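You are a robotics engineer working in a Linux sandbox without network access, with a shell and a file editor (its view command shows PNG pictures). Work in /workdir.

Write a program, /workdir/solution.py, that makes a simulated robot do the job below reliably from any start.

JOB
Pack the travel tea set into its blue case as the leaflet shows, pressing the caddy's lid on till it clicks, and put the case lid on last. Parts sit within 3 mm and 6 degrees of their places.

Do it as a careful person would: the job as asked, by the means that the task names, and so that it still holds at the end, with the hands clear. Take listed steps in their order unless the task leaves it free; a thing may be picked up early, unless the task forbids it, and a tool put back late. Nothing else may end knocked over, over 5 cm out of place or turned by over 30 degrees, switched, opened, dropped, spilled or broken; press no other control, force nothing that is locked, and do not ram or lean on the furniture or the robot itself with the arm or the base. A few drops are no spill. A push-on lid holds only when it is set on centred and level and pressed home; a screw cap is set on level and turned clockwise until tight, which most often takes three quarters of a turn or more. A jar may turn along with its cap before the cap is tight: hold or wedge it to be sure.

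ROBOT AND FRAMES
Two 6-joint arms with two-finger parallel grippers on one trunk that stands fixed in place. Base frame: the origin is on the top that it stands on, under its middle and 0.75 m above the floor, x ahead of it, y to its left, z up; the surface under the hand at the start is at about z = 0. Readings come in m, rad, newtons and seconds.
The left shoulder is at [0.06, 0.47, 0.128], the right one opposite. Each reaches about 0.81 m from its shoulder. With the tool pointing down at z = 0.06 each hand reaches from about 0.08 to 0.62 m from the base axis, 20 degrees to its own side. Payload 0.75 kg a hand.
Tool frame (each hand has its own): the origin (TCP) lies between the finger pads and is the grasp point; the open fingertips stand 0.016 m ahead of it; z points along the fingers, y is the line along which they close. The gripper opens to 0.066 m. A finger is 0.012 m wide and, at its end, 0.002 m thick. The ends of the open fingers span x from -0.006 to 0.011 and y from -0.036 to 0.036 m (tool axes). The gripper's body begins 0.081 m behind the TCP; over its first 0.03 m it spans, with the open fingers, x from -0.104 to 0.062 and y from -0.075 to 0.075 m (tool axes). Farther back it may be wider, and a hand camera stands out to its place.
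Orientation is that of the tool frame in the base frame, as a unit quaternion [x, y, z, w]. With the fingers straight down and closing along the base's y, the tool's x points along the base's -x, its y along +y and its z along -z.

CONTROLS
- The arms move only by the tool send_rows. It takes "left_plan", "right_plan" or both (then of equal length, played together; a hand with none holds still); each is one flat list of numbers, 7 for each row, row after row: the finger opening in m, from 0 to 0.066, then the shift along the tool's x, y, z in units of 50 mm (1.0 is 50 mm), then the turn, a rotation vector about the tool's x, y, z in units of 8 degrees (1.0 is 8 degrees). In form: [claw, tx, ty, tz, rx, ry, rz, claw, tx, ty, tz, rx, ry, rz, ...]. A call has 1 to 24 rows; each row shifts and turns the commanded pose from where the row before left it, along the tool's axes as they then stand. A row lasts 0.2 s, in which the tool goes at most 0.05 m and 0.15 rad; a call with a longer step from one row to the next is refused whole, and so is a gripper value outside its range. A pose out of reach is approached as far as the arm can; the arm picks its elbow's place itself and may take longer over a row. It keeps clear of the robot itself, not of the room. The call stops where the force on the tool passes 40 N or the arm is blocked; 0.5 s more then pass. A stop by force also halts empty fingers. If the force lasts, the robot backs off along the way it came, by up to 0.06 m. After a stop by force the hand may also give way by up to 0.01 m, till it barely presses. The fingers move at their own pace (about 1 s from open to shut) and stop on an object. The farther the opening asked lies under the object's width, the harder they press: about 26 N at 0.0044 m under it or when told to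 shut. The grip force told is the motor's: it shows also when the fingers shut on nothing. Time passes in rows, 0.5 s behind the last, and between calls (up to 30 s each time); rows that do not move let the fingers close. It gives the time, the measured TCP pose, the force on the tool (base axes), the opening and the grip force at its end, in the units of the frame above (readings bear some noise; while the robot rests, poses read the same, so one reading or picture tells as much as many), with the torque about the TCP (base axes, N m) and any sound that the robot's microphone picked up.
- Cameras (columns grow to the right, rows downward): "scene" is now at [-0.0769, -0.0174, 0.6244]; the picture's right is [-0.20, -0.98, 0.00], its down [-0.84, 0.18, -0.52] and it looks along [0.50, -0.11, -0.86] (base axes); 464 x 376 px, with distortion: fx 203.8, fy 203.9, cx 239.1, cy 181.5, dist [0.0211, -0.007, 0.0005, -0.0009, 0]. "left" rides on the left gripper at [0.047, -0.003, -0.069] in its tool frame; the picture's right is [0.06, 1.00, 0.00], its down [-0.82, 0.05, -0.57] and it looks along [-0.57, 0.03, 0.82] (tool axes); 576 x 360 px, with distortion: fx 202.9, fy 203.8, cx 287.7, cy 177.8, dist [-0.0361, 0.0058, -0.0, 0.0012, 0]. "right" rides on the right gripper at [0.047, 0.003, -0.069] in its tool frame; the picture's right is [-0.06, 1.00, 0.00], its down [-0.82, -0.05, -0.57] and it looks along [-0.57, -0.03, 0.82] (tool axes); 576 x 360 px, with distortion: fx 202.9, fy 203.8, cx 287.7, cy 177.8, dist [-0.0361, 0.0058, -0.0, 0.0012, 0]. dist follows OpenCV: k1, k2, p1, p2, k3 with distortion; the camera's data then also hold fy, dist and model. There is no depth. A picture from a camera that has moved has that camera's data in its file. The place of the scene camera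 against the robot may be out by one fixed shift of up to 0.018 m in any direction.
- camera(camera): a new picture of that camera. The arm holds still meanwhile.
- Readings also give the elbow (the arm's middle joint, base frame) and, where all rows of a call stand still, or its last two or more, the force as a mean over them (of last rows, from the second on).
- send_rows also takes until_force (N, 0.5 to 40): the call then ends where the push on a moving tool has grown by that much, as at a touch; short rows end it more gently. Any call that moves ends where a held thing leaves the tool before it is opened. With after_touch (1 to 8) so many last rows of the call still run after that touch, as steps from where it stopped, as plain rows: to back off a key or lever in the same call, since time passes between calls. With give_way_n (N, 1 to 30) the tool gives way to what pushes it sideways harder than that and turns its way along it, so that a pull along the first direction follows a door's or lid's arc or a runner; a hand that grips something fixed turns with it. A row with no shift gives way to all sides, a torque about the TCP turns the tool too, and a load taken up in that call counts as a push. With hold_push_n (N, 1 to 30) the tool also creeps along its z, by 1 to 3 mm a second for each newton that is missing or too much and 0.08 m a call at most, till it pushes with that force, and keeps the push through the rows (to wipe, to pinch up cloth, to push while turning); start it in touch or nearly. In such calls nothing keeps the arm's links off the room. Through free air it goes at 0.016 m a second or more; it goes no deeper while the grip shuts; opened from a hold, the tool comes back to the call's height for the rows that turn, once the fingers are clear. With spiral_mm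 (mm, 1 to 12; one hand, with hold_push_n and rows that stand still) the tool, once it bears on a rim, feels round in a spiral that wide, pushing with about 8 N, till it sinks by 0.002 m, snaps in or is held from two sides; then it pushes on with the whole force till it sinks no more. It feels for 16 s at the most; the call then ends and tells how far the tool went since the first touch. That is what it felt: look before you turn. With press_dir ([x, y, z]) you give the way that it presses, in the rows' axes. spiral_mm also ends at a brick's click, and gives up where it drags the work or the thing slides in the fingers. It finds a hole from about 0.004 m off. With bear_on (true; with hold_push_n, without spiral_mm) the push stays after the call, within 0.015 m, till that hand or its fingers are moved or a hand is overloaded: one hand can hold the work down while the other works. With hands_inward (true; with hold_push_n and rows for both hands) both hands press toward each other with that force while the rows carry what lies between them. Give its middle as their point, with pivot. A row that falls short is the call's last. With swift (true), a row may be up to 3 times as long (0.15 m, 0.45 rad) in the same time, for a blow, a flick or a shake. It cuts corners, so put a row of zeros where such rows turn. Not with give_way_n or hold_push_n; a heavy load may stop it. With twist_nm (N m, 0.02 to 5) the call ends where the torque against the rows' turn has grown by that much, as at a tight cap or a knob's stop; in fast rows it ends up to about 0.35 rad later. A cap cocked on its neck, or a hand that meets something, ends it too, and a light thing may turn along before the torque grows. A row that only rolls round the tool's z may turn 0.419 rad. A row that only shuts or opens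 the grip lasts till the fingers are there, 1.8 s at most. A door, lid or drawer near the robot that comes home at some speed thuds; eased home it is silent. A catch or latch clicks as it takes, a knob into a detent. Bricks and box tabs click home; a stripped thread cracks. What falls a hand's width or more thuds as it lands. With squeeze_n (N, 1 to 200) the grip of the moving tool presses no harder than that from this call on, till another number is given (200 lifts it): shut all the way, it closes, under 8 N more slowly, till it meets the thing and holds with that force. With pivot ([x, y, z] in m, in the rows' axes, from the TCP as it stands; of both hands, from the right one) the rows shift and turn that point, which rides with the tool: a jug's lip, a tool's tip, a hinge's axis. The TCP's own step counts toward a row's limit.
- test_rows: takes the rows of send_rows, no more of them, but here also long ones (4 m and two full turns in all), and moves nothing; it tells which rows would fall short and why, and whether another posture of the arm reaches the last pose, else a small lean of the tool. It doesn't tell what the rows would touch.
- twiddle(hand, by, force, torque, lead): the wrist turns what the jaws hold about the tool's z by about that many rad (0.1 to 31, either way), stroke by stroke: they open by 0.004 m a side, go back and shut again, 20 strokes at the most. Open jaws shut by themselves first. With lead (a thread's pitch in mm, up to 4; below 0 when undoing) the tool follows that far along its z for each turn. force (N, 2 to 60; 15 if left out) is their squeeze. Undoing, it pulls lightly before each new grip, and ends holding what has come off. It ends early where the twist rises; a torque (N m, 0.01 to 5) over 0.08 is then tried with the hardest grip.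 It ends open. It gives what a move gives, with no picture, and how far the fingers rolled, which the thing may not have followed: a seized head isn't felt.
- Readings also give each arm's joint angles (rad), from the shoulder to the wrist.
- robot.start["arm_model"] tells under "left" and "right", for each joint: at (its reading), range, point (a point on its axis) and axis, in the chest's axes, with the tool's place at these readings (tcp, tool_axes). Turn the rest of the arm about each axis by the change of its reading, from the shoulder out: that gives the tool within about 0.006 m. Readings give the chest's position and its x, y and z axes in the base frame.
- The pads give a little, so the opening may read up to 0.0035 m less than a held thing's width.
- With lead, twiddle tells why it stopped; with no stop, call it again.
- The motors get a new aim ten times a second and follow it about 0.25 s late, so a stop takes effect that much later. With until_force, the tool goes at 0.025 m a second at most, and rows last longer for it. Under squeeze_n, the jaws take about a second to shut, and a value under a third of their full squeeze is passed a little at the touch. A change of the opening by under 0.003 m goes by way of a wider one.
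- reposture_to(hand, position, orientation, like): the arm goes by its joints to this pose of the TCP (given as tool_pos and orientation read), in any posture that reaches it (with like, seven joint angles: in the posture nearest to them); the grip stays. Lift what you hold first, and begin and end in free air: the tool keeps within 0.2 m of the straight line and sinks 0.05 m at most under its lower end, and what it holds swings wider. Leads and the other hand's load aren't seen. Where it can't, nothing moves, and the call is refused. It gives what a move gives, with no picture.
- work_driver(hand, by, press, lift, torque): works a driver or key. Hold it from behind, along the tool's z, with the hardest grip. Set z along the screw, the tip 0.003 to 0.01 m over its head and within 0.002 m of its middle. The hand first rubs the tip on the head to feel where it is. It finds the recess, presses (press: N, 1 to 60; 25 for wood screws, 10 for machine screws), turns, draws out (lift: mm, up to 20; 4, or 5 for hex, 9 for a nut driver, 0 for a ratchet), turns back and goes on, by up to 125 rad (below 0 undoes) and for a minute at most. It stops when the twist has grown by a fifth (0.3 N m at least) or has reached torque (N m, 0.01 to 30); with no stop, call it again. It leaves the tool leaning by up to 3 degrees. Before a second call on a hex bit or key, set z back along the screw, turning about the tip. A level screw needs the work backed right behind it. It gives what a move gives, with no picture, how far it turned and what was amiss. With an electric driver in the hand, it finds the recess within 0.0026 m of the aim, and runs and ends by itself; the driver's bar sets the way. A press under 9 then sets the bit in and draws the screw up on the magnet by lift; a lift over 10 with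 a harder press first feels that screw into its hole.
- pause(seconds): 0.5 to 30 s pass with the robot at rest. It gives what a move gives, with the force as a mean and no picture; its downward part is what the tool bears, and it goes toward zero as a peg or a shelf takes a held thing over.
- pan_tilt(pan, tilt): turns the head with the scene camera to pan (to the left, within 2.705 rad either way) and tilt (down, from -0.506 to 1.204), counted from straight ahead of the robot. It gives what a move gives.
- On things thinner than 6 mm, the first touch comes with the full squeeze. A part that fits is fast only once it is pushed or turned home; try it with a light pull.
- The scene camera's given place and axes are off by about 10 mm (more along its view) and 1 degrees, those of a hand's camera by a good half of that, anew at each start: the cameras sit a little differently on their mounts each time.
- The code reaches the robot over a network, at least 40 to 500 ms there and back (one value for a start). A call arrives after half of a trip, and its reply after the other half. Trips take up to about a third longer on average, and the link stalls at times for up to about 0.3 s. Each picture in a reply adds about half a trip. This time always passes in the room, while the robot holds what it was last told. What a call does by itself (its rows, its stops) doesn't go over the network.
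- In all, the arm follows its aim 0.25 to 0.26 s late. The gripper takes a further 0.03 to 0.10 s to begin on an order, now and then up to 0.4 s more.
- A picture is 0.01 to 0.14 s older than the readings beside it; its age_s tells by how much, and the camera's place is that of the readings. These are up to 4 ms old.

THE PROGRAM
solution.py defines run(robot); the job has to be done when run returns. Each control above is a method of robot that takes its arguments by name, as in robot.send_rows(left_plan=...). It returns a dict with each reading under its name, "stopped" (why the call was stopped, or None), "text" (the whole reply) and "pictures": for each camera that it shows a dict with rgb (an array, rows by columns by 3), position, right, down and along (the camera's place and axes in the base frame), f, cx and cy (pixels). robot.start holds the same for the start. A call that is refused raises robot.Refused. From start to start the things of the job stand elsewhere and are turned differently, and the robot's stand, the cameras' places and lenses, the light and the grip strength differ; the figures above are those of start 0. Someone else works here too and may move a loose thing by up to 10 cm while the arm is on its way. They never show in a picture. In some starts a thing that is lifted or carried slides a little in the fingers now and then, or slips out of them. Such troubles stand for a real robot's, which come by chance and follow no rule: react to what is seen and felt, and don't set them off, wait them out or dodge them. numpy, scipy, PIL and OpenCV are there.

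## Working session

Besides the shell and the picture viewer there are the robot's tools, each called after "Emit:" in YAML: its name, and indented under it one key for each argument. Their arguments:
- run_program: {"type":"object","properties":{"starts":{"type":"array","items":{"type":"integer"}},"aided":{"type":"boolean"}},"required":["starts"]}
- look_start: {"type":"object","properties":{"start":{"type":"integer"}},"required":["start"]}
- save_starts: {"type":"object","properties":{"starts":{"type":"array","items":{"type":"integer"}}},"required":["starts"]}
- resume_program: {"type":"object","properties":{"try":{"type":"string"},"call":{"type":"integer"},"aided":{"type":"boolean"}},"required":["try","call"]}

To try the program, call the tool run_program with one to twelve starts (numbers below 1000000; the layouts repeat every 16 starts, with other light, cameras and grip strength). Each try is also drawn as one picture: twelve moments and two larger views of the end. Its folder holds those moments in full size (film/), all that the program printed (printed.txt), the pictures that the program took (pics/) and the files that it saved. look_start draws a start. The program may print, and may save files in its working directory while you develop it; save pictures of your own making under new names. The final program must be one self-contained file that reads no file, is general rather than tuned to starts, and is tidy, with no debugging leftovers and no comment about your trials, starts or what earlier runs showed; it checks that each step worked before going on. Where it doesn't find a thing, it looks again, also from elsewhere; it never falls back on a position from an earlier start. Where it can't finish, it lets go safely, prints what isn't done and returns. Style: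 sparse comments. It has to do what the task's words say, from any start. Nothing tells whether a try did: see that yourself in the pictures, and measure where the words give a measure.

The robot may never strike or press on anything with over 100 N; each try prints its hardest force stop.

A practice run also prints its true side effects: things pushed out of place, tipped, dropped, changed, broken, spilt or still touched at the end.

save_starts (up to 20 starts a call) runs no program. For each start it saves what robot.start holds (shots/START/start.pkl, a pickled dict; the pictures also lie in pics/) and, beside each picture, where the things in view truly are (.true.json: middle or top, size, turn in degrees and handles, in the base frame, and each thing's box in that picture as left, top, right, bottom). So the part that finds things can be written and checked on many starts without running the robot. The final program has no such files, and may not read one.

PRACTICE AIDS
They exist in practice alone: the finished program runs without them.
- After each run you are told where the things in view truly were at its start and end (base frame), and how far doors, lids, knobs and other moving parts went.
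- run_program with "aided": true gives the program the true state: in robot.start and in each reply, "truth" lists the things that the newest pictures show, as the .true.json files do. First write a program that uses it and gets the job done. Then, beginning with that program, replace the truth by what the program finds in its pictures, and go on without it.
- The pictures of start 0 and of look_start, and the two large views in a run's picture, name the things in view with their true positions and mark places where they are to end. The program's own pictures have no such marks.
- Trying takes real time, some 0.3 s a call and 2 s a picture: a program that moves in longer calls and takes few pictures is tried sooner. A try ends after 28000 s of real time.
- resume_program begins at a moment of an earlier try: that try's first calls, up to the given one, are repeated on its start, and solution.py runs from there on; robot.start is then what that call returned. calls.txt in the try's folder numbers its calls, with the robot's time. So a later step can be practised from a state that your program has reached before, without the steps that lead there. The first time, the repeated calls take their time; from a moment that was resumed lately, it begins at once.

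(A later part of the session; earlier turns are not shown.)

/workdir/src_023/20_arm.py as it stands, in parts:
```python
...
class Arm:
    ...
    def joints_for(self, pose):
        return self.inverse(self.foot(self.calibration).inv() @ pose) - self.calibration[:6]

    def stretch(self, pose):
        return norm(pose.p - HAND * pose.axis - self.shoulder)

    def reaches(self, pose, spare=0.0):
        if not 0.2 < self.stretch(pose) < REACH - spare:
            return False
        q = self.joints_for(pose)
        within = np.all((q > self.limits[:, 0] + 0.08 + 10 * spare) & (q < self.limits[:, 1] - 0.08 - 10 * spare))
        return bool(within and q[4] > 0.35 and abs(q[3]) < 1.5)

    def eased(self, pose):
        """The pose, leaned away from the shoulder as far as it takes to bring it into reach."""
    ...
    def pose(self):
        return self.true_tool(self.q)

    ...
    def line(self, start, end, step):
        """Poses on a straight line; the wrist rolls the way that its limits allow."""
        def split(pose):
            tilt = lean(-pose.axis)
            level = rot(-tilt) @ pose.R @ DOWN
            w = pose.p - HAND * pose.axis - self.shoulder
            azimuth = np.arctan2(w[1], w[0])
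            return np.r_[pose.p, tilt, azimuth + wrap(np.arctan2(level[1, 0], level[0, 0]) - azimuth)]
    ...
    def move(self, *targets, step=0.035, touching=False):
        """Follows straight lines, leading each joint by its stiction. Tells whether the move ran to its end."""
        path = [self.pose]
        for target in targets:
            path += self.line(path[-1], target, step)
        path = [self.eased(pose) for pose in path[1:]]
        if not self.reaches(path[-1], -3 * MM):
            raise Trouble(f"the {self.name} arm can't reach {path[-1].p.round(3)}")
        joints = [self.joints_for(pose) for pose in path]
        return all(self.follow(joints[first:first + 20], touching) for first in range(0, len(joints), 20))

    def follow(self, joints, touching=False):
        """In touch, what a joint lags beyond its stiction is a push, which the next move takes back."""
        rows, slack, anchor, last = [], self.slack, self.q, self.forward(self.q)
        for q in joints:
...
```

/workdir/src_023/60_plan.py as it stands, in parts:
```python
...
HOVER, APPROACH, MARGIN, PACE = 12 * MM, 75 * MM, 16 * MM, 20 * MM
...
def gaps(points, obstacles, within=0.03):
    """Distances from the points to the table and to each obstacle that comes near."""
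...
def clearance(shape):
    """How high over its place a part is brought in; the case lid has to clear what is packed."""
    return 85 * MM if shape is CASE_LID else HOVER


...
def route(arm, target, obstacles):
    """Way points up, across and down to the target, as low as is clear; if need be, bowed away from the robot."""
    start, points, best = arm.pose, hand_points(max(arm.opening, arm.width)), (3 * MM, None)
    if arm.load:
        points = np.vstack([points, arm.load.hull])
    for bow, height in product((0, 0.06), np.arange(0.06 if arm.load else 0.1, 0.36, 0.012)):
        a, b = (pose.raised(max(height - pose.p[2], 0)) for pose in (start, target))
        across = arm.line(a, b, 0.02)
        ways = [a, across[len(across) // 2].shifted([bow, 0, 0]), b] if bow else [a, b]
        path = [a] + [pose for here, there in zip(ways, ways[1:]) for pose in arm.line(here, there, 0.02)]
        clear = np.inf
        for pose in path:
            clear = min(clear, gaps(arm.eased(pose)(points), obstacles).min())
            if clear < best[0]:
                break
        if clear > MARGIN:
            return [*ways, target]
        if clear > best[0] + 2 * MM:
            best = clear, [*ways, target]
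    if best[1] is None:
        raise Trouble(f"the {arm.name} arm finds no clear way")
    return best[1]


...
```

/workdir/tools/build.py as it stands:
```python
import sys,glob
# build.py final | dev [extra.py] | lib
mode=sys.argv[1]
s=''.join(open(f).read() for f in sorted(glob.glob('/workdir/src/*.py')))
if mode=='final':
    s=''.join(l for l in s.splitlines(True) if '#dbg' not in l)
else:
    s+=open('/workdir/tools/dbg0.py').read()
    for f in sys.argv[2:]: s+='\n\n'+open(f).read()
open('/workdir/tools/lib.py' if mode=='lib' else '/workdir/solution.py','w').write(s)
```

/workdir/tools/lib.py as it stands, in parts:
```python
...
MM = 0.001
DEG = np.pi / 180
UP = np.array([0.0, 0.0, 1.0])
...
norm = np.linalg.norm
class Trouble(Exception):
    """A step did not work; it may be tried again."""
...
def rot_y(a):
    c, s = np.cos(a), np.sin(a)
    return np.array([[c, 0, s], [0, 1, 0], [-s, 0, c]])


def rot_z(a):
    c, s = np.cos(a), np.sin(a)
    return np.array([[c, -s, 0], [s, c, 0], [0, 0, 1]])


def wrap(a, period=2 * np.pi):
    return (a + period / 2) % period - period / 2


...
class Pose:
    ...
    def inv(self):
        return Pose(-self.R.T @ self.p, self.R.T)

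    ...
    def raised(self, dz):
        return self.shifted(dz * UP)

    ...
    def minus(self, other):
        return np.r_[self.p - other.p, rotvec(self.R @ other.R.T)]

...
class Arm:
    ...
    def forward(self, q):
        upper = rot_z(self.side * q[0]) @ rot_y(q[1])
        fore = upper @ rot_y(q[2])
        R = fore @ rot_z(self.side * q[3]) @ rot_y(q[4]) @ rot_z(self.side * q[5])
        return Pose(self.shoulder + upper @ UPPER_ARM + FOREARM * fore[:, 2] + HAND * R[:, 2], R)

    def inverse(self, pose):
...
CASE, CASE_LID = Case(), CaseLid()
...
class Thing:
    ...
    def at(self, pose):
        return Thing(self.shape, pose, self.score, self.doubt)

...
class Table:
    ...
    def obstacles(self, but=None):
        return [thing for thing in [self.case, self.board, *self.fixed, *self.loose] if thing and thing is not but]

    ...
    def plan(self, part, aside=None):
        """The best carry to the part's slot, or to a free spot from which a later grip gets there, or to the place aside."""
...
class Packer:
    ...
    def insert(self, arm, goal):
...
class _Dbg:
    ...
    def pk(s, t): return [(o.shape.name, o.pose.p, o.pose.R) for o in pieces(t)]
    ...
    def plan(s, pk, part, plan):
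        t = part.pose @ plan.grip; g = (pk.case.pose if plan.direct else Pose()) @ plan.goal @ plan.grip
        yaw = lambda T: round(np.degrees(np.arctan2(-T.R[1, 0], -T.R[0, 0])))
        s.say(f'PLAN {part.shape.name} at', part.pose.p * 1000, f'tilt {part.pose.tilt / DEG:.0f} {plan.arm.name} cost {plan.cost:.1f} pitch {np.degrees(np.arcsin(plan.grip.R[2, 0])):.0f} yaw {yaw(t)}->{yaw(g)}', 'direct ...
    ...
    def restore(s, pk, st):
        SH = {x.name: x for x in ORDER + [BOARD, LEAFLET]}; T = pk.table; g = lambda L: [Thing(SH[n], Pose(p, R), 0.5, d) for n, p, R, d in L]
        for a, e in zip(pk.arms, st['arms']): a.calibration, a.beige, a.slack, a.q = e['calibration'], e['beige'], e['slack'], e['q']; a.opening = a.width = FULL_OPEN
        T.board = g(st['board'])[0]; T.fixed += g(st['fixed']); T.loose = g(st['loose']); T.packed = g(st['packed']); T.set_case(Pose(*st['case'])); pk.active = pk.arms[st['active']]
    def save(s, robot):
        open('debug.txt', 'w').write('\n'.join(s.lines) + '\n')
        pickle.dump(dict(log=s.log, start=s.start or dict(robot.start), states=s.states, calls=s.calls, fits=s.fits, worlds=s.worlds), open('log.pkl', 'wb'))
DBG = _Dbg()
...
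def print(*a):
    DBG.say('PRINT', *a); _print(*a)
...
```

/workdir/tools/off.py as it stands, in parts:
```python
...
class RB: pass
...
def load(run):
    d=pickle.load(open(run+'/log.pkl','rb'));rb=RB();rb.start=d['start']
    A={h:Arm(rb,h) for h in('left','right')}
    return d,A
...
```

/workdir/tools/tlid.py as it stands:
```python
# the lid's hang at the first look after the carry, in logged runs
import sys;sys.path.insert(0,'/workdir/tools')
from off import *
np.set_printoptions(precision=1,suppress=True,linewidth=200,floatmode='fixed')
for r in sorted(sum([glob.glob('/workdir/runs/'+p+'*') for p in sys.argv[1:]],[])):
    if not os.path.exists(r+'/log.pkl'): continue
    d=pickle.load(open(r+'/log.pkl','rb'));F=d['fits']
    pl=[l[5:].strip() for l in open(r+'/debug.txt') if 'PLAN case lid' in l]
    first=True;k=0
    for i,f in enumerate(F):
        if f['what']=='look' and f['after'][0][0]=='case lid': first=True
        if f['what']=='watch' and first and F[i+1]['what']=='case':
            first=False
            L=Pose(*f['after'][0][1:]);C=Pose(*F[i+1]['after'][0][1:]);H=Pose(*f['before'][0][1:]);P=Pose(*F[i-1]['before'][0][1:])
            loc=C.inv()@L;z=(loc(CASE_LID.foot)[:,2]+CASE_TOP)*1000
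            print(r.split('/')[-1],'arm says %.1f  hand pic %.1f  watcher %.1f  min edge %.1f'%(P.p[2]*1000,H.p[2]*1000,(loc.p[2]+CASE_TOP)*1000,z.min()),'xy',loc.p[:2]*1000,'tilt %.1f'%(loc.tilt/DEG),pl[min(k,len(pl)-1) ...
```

```bash
cd /workdir && cat > tools/tsag.py <<'EOF'
import sys;sys.path.insert(0,'/workdir/tools')
from off import *
np.set_printoptions(precision=1,suppress=True,linewidth=200,floatmode='fixed')
rows=[]
for r in sorted(sum([glob.glob('/workdir/runs/'+p+'*') for p in sys.argv[1:]],[])):
    if not os.path.exists(r+'/log.pkl'): continue
    d,A=load(r);last={}
    for c in d['calls']:
        a=A[c['h']];q0=last.get(c['h']);last[c['h']]=c['q']
        if q0 is None or 'goal' not in c or c['touching']: continue
        L=norm(a.forward(c['goal']).p-a.forward(q0).p)
        if L<0.05: continue
        e=a.forward(c['q']).minus(a.forward(c['goal']))
        w=c['w'];kind=0 if w>0.06 else 2 if w<0.0125 else 1
        rad=lambda q:norm((a.forward(q).p-a.shoulder)[:2])
        rows.append([kind,L*1000,(rad(c['goal'])-rad(q0))*1000,*(e[:3]*1000),norm(e[3:])/DEG,*q0,*c['goal'],*c['q'],a.side,w])
R=np.array(rows);np.save('/tmp/sag.npy',R)
for k,n in enumerate(['empty','part','lid']):
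    S=R[R[:,0]==k];print(n,len(S),'z err pct 0,1,5,50,95,100',np.percentile(S[:,5],[0,1,5,50,95,100]),'xy',np.percentile(norm(S[:,3:5],axis=1),[50,95,99,100]),'rot',np.percentile(S[:,6],[50,95,100]))
    for lo,hi in((-400,-100),(-100,-30),(-30,30),(30,100),(100,400)):
        T=S[(S[:,2]>=lo)&(S[:,2]<hi)]
        if len(T): print('   d radius',lo,hi,len(T),'z mean %.1f sd %.1f min %.1f'%(T[:,5].mean(),T[:,5].std(),T[:,5].min()))
EOF
python3 tools/tsag.py 016 019 020 022
```

```text
empty 1516 z err pct 0,1,5,50,95,100 [-20.5 -14.7 -10.7  -1.0   3.2   7.9] xy [ 2.6  7.0  8.6 11.2] rot [1.0 2.1 2.8]
   d radius -400 -100 503 z mean 0.4 sd 2.2 min -6.9
   d radius -100 -30 193 z mean 1.1 sd 1.8 min -6.6
   d radius -30 30 292 z mean -1.0 sd 2.0 min -8.6
   d radius 30 100 37 z mean -2.8 sd 2.2 min -6.4
   d radius 100 400 466 z mean -7.0 sd 3.7 min -16.9
part 289 z err pct 0,1,5,50,95,100 [-11.6 -11.3  -8.6  -2.4   4.3  10.2] xy [2.0 4.9 5.7 6.1] rot [1.1 2.0 2.2]
   d radius -400 -100 24 z mean -0.5 sd 3.4 min -8.9
   d radius -100 -30 8 z mean -2.8 sd 3.4 min -7.9
   d radius -30 30 31 z mean -1.6 sd 3.0 min -8.0
   d radius 30 100 105 z mean -1.4 sd 3.1 min -6.7
   d radius 100 400 121 z mean -4.3 sd 4.2 min -11.6
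lid 95 z err pct 0,1,5,50,95,100 [-10.5  -9.7  -7.1  -0.9   2.2   3.6] xy [1.8 4.8 6.1 9.4] rot [0.6 1.9 2.4]
   d radius -400 -100 4 z mean -1.5 sd 2.6 min -5.8
   d radius -30 30 29 z mean -0.3 sd 2.5 min -10.5
   d radius 30 100 23 z mean -0.9 sd 2.1 min -4.6
   d radius 100 400 39 z mean -3.1 sd 2.9 min -9.6
```

```bash
cd /workdir && cat > tools/fsag.py <<'EOF'
import sys;sys.path.insert(0,'/workdir/tools')
from off import *
from scipy.optimize import least_squares
np.set_printoptions(precision=1,suppress=True,linewidth=200,floatmode='fixed')
D=[]
for ri,r in enumerate(sorted(sum([glob.glob('/workdir/runs/'+p+'*') for p in sys.argv[1:]],[]))):
    if not os.path.exists(r+'/log.pkl'): continue
    d,A=load(r);last={}
    for c in d['calls']:
        a=A[c['h']];p=last.get(c['h']);last[c['h']]=c
        if p is None or 'goal' not in c or c['touching'] or p.get('touching') or p['stopped']: continue
        q0=p['q'];L=norm(a.forward(c['goal']).p-a.forward(q0).p)
        if L<0.04: continue
        w=c['w'];kind=0 if w>0.06 else 2 if w<0.0125 else 1
        D.append(dict(a=a,q0=q0,q=c['q'],goal=c['goal'],lead=c['lead'],s0=c['slack0'],kind=kind,run=ri,w=w))
for x in D: x['side']=x['a'].side;x['sh']=x['a'].shoulder;del x['a']
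pickle.dump(D,open('/tmp/sagD.pkl','wb'));print(len(D))
EOF
python3 tools/fsag.py 016 018 019 020 022
cat > tools/fsag2.py <<'EOF'
import sys;sys.path.insert(0,'/workdir/tools')
from off import *
from scipy.optimize import least_squares
np.set_printoptions(precision=1,suppress=True,linewidth=200,floatmode='fixed')
D=pickle.load(open('/tmp/sagD.pkl','rb'));_,A=load('/workdir/runs/020_start39');AR={1:A['right'],-1:A['left']}
def feats(a,q):
    upper=rot_z(a.side*q[0])@rot_y(q[1]);fore=upper@rot_y(q[2]);wr=fore@rot_z(a.side*q[3]);R=wr@rot_y(q[4])@rot_z(a.side*q[5])
    levers=np.array([upper[:,2],upper[:,0],fore[:,2],R[:,2],R[:,0]])
    axes=np.array([a.side*UP,upper[:,1],upper[:,1],a.side*fore[:,2],wr[:,1],a.side*R[:,2]])
    return np.cross(levers,UP)@axes.T      # lever x joint: torque the motor has to give
# linearised: e = q - goal  ~  sum over features
X=[];Y=[];J=[];K=[];RUN=[];SL=[]
for x in D:
    a=AR[x['side']];q0,g=x['q0'],x['goal'];T=a.forward(q0).inv()@a.forward(g+x['lead'])
    M=np.array([wrap(a.inverse(a.forward(q0+1e-4*e)@T)-a.inverse(a.forward(q0)@T))/1e-4 for e in np.eye(6)]).T
    Jg=np.array([a.forward(g+1e-5*e).minus(a.forward(g))/1e-5 for e in np.eye(6)]).T
    x.update(M=M,J=Jg,f0=feats(a,q0),f1=feats(a,g),e=wrap(x['q']-g))
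pickle.dump(D,open('/tmp/sagD2.pkl','wb'))
EOF
python3 tools/fsag2.py
cat > tools/fsag3.py <<'EOF'
import pickle,numpy as np
np.set_printoptions(precision=1,suppress=True,linewidth=200,floatmode='fixed')
D=pickle.load(open('/tmp/sagD2.pkl','rb'));norm=np.linalg.norm
def design(x,terms,extra):
    cols=[]
    for (l,j,k) in terms:
        on=1.0 if k is None else float(x['kind']==k)
        e=np.eye(6)[j];cols.append(on*(x['M']@e*x['f0'][l,j]-e*x['f1'][l,j]))
    if extra:
        for j in range(6):
            e=np.eye(6)[j];s0=np.sign(x['s0'][j]);s1=np.sign(x['goal'][j]-x['q0'][j]) if abs(x['goal'][j]-x['q0'][j])>0.02 else s0
            cols.append((x['M']@e-e)*s0)
        if extra>1:
            for j in range(6):
                e=np.eye(6)[j];s0=np.sign(x['s0'][j]);cols.append(e*s0);cols.append(e*(x['lead'][j])*1e2)
    return np.array(cols).T
def run(terms,extra=0):
    W=np.diag([1,1,1,.1,.1,.1])
    X=np.array([W@x['J']@design(x,terms,extra) for x in D]);Y=np.array([W@x['J']@x['e'] for x in D])
    c=np.linalg.lstsq(X.reshape(-1,X.shape[2]),Y.ravel(),rcond=None)[0];Rr=(Y-X@c)*1000
    print('coef',[(t,round(v*1000,1)) for t,v in zip(terms,c)],c[len(terms):]*1000)
    k=np.array([x['kind'] for x in D])
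    for kk in range(3): print('  ',kk,'before sd',Y[k==kk].std(0)*1000,'after',Rr[k==kk].std(0),'z mean %.1f'%Rr[k==kk,2].mean(),'pct',np.percentile(Rr[k==kk,2],[0,1,5,95,100]))
    return Rr
full=[(l,j,None) for j in range(1,6) for l in range(5) if not(j>1 and l<2) and not(j>2 and l<3) and not(j==5 and l==3)]
R=run(full)
R=run(full,1)
R=run(full,2)
run(full+[(l,j,2) for l,j,_ in full if l in(0,2,3)],1)
run([(0,1,None),(2,1,None),(3,1,None),(2,2,None),(3,2,None),(3,3,None),(3,4,None)],1)
EOF
python3 tools/fsag3.py
```

```text
2712
coef [((0, 1, None), np.float64(29.8)), ((1, 1, None), np.float64(28.4)), ((2, 1, None), np.float64(-12.7)), ((3, 1, None), np.float64(-3.9)), ((4, 1, None), np.float64(-0.6)), ((2, 2, None), np.float64(12.3)), ((3, 2, None), np.float64(9.6)), ((4, 2, None), np.float64(-0.3)), ((3, 3, None), np.float64(4.1)), ((4, 3, None), np.float64(-0.9)), ((3, 4, None), np.float64(-3.2)), ((4, 4, None), np.float64(0.2)), ((4, 5, None), np.float64(6.8))] []
   0 before sd [2.6 2.4 4.4 1.7 1.1 0.4] after [1.9 1.8 2.3 0.6 0.6 0.4] z mean -0.3 pct [-15.7  -5.7  -3.9   3.2  19.8]
   1 before sd [1.7 1.7 3.7 1.0 1.2 0.5] after [1.4 1.6 2.9 0.7 0.5 0.5] z mean -0.4 pct [-7.3 -6.0 -4.4  5.4 13.3]
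   2 before sd [2.1 1.4 2.8 1.3 0.6 0.5] after [1.5 1.2 3.0 0.6 0.6 0.5] z mean 0.7 pct [-10.3  -5.7  -3.0   7.4   9.6]
coef [((0, 1, None), np.float64(26.6)), ((1, 1, None), np.float64(21.6)), ((2, 1, None), np.float64(-8.3)), ((3, 1, None), np.float64(-1.5)), ((4, 1, None), np.float64(-0.2)), ((2, 2, None), np.float64(9.4)), ((3, 2, None), np.float64(6.2)), ((4, 2, None), np.float64(-0.9)), ((3, 3, None), np.float64(3.0)), ((4, 3, None), np.float64(-0.8)), ((3, 4, None), np.float64(1.8)), ((4, 4, None), np.float64(0.6)), ((4, 5, None), np.float64(2.6))] [-2.7e+10  7.9e+00  6.4e+00  1.8e+00  1.4e+00  5.0e+00]
   0 before sd [2.6 2.4 4.4 1.7 1.1 0.4] after [1.6 1.6 2.1 0.5 0.5 0.4] z mean -0.2 pct [-16.1  -4.9  -3.3   3.1  19.7]
   1 before sd [1.7 1.7 3.7 1.0 1.2 0.5] after [1.5 1.6 2.9 0.6 0.5 0.5] z mean -0.3 pct [-6.8 -5.5 -4.2  5.8 13.3]
   2 before sd [2.1 1.4 2.8 1.3 0.6 0.5] after [1.3 1.2 2.9 0.5 0.5 0.5] z mean 0.5 pct [-10.3  -5.0  -3.1   7.2   8.8]
coef [((0, 1, None), np.float64(21.7)), ((1, 1, None), np.float64(20.9)), ((2, 1, None), np.float64(-8.9)), ((3, 1, None), np.float64(-1.0)), ((4, 1, None), np.float64(-0.1)), ((2, 2, None), np.float64(11.0)), ((3, 2, None), np.float64(6.1)), ((4, 2, None), np.float64(0.4)), ((3, 3, None), np.float64(4.9)), ((4, 3, None), np.float64(-0.8)), ((3, 4, None), np.float64(1.2)), ((4, 4, None), np.float64(-0.9)), ((4, 5, None), np.float64(2.1))] [ 0.0  7.0  6.8  1.8  1.8  5.0  1.0  2.5  1.4  2.3 -0.3 -2.2  0.2  1.0  0.7 -8.5  0.0  0.5]
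   0 before sd [2.6 2.4 4.4 1.7 1.1 0.4] after [1.5 1.5 1.9 0.5 0.5 0.4] z mean -0.1 pct [-15.2  -4.4  -2.9   2.8  21.8]
   1 before sd [1.7 1.7 3.7 1.0 1.2 0.5] after [1.4 1.6 2.5 0.6 0.4 0.5] z mean 0.1 pct [-6.0 -5.5 -3.7  4.2  9.6]
   2 before sd [2.1 1.4 2.8 1.3 0.6 0.5] after [1.4 1.1 2.3 0.5 0.4 0.5] z mean 0.2 pct [-8.7 -6.3 -3.5  3.9  5.9]
coef [((0, 1, None), np.float64(26.9)), ((1, 1, None), np.float64(21.2)), ((2, 1, None), np.float64(-8.0)), ((3, 1, None), np.float64(-1.1)), ((4, 1, None), np.float64(-0.1)), ((2, 2, None), np.float64(9.3)), ((3, 2, None), np.float64(6.3)), ((4, 2, None), np.float64(-1.0)), ((3, 3, None), np.float64(2.4)), ((4, 3, None), np.float64(-0.6)), ((3, 4, None), np.float64(1.7)), ((4, 4, None), np.float64(0.6)), ((4, 5, None), np.float64(2.1)), ((0, 1, 2), np.float64(-7.0)), ((2, 1, 2), np.float64(4.9)), ((3, 1, 2), np.float64(-1.2)), ((2, 2, 2), np.float64(4.6)), ((3, 2, 2), np.float64(1.1)), ((3, 3, 2), np.float64(17.7)), ((3, 4, 2), np.float64(-2.7))] [-2.2e+10  7.9e+00  6.3e+00  1.8e+00  1.4e+00  5.0e+00]
   0 before sd [2.6 2.4 4.4 1.7 1.1 0.4] after [1.6 1.6 2.1 0.5 0.5 0.4] z mean -0.2 pct [-15.9  -4.8  -3.3   3.2  19.6]
   1 before sd [1.7 1.7 3.7 1.0 1.2 0.5] after [1.5 1.6 2.9 0.6 0.5 0.5] z mean -0.2 pct [-6.9 -5.4 -4.1  5.9 13.5]
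   2 before sd [2.1 1.4 2.8 1.3 0.6 0.5] after [1.3 1.2 2.4 0.5 0.4 0.5] z mean -0.3 pct [-10.6  -5.6  -3.9   3.8   5.6]
coef [((0, 1, None), np.float64(24.0)), ((2, 1, None), np.float64(10.0)), ((3, 1, None), np.float64(-5.7)), ((2, 2, None), np.float64(8.0)), ((3, 2, None), np.float64(7.7)), ((3, 3, None), np.float64(2.8)), ((3, 4, None), np.float64(3.1))] [-2.9e+10  9.5e+00  8.2e+00  1.7e+00  1.3e+00  5.3e+00]
   0 before sd [2.6 2.4 4.4 1.7 1.1 0.4] after [1.6 1.6 2.2 0.5 0.6 0.4] z mean -0.5 pct [-17.0  -6.1  -3.9   3.0  19.1]
   1 before sd [1.7 1.7 3.7 1.0 1.2 0.5] after [1.5 1.6 3.4 0.6 0.5 0.5] z mean 0.8 pct [-8.5 -5.6 -3.1  7.9 17.2]
   2 before sd [2.1 1.4 2.8 1.3 0.6 0.5] after [1.3 1.2 3.1 0.5 0.5 0.5] z mean 0.7 pct [-11.2  -5.4  -3.0   7.1   8.5]
```

```bash
cd /workdir && python3 - <<'EOF'
import re
def sub(f,a,b):
    s=open(f).read();assert s.count(a)==1,(f,a,s.count(a));open(f,'w').write(s.replace(a,b))
sub('src/20_arm.py','''        """Follows straight lines, leading each joint by its stiction. Tells whether the move ran to its end."""
        path = [self.pose]
        for target in targets:
            path += self.line(path[-1], target, step)
        path = [self.eased(pose) for pose in path[1:]]
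        if not self.reaches(path[-1], -3 * MM):
            raise Trouble(f"the {self.name} arm can't reach {path[-1].p.round(3)}")
        joints = [self.joints_for(pose) for pose in path]
        return all(self.follow(joints[first:first + 20], touching) for first in range(0, len(joints), 20))

    def follow(self, joints, touching=False):
        """In touch, what a joint lags beyond its stiction is a push, which the next move takes back."""
''','''        """Follows straight lines in short legs, each of which makes up for the sag of the last. Tells whether it got to the end."""
        path = [self.pose]
        for target in targets:
            path += self.line(path[-1], target, step)
        length = norm(np.diff([pose.p for pose in path], axis=0), axis=1).sum()
        path = [self.eased(pose) for pose in path[1:]]
        if not self.reaches(path[-1], -3 * MM):
            raise Trouble(f"the {self.name} arm can't reach {path[-1].p.round(3)}")
        legs = max(int(length / (0.11 if self.load else 0.22)), len(path) // 21) + 1
        return all(self.follow(leg, touching) for leg in np.array_split([self.joints_for(pose) for pose in path], legs))

    def follow(self, joints, touching=False):
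        """Leads each joint by its stiction. In touch, what a joint lags beyond that is a push, which the next move takes back."""
''')
sub('src/60_plan.py','return 85 * MM if shape is CASE_LID else HOVER','return 105 * MM if shape is CASE_LID else HOVER')
sub('src/60_plan.py','''    if arm.load:
        points = np.vstack([points, arm.load.hull])
    for bow''','''    margin = 2 * MARGIN if arm.load and arm.load.shape is CASE_LID else MARGIN
    if arm.load:
        points = np.vstack([points, arm.load.hull])
    for bow''')
sub('src/60_plan.py','        if clear > MARGIN:\n            return [*ways','        if clear > margin:\n            return [*ways')
sub('src/60_plan.py','clear = min(clear, gaps(arm.eased(pose)(points), obstacles).min())','clear = min(clear, gaps(arm.eased(pose)(points), obstacles, margin + MM).min())')
EOF
cat > tools/tlid2.py <<'EOF'
# lid plan and route for the stored states
import sys;sys.path.insert(0,'/workdir/tools')
from off import *
np.set_printoptions(precision=0,suppress=True,linewidth=200,floatmode='fixed')
seen=set()
for r in sorted(sum([glob.glob('/workdir/runs/'+p+'*') for p in sys.argv[1:]],[])):
    if not os.path.exists(r+'/log.pkl'): continue
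    d,A=load(r);lay=int(r.split('start')[-1])%16
    S=[n for n,s in d['states'].items() if len(s['packed'])==9]
    if not S or lay in seen: continue
    seen.add(lay)
    rb=RB();rb.start=d['start'];pk=Packer(rb);DBG.restore(pk,d['states'][min(S)]);T=pk.table
    part=next(t for t in T.loose if t.shape is CASE_LID);t0=time.time()
    try: p=T.plan(part)
    except Trouble as e: print(r,e);continue
    a=p.arm;tool=(part.pose@p.grip).raised(0.02);a.q=a.joints_for(tool);a.width=a.opening=0.012;a.load=part.at(p.grip.inv());T.loose.remove(part)
    tg=(T.case.pose@p.goal).raised(0.01+clearance(CASE_LID))@p.grip
    W=route(a,tg,T.obstacles());P=[a.pose]
    for w in W: P+=a.line(P[-1],w,0.02)
    g=[gaps(a.eased(q)(a.load.hull),[T.case],0.1)[1:].min(initial=1) for q in P]
    print(lay,r.split('/')[-1],a.name,'cost %.1f pitch %.0f'%(p.cost,np.degrees(np.arcsin(p.grip.R[2,0]))),'stretch %.3f'%a.stretch(tg),'ways z',np.array([(w@a.load.pose).p[2] for w in W])*1000,'min gap to case %.0f'%(min(g[3:])*1000),'%.1fs'%(time.time()-t0))
EOF
python3 tools/tlid2.py 020 019 018 016 015
```

```text
1 015_start1 right cost 1.3 pitch -9 stretch 0.593 ways z [115. 142. 142.] min gap to case 34 0.1s
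11 015_start11 right cost 5.1 pitch -27 stretch 0.574 ways z [150. 150. 142.] min gap to case 38 0.2s
3 015_start3 right cost 1.7 pitch 9 stretch 0.595 ways z [116. 142. 142.] min gap to case 33 0.2s
9 015_start9 right cost 1.4 pitch -9 stretch 0.595 ways z [139. 142. 142.] min gap to case 33 0.2s
13 016_start13 right cost 1.4 pitch -9 stretch 0.594 ways z [103. 142. 142.] min gap to case 32 0.2s
14 016_start14 right cost 1.5 pitch 9 stretch 0.591 ways z [128. 142. 142.] min gap to case 33 0.1s
2 016_start18 right cost 1.2 pitch -9 stretch 0.590 ways z [127. 142. 142.] min gap to case 33 0.1s
4 016_start20 right cost 1.1 pitch -9 stretch 0.588 ways z [127. 142. 142.] min gap to case 33 0.2s
5 016_start21 right cost 5.1 pitch -27 stretch 0.575 ways z [150. 150. 142.] min gap to case 39 0.1s
10 016_start26 right cost 0.3 pitch 0 stretch 0.579 ways z [103. 142. 142.] min gap to case 33 0.1s
0 016_start32 right cost 1.3 pitch -9 stretch 0.592 ways z [127. 142. 142.] min gap to case 34 0.2s
8 018_start24 right cost 5.1 pitch 27 stretch 0.571 ways z [153. 153. 142.] min gap to case 43 0.3s
12 018_start28 right cost 0.8 pitch -9 stretch 0.578 ways z [127. 142. 142.] min gap to case 33 0.1s
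15 019_start31 right cost 1.3 pitch -9 stretch 0.593 ways z [127. 142. 142.] min gap to case 33 0.1s
6 019_start38 right cost 0.2 pitch 0 stretch 0.575 ways z [103. 142. 142.] min gap to case 33 0.1s
7 020_start39 right cost 1.4 pitch 9 stretch 0.592 ways z [128. 142. 142.] min gap to case 34 0.1s
```

```bash
cd /workdir && python3 tools/build.py dev && python3 tools/undef.py
```

```text
unused globals ['Handling', 'Post', '_']
unused methods ['restore']
unknown attrs set()
```

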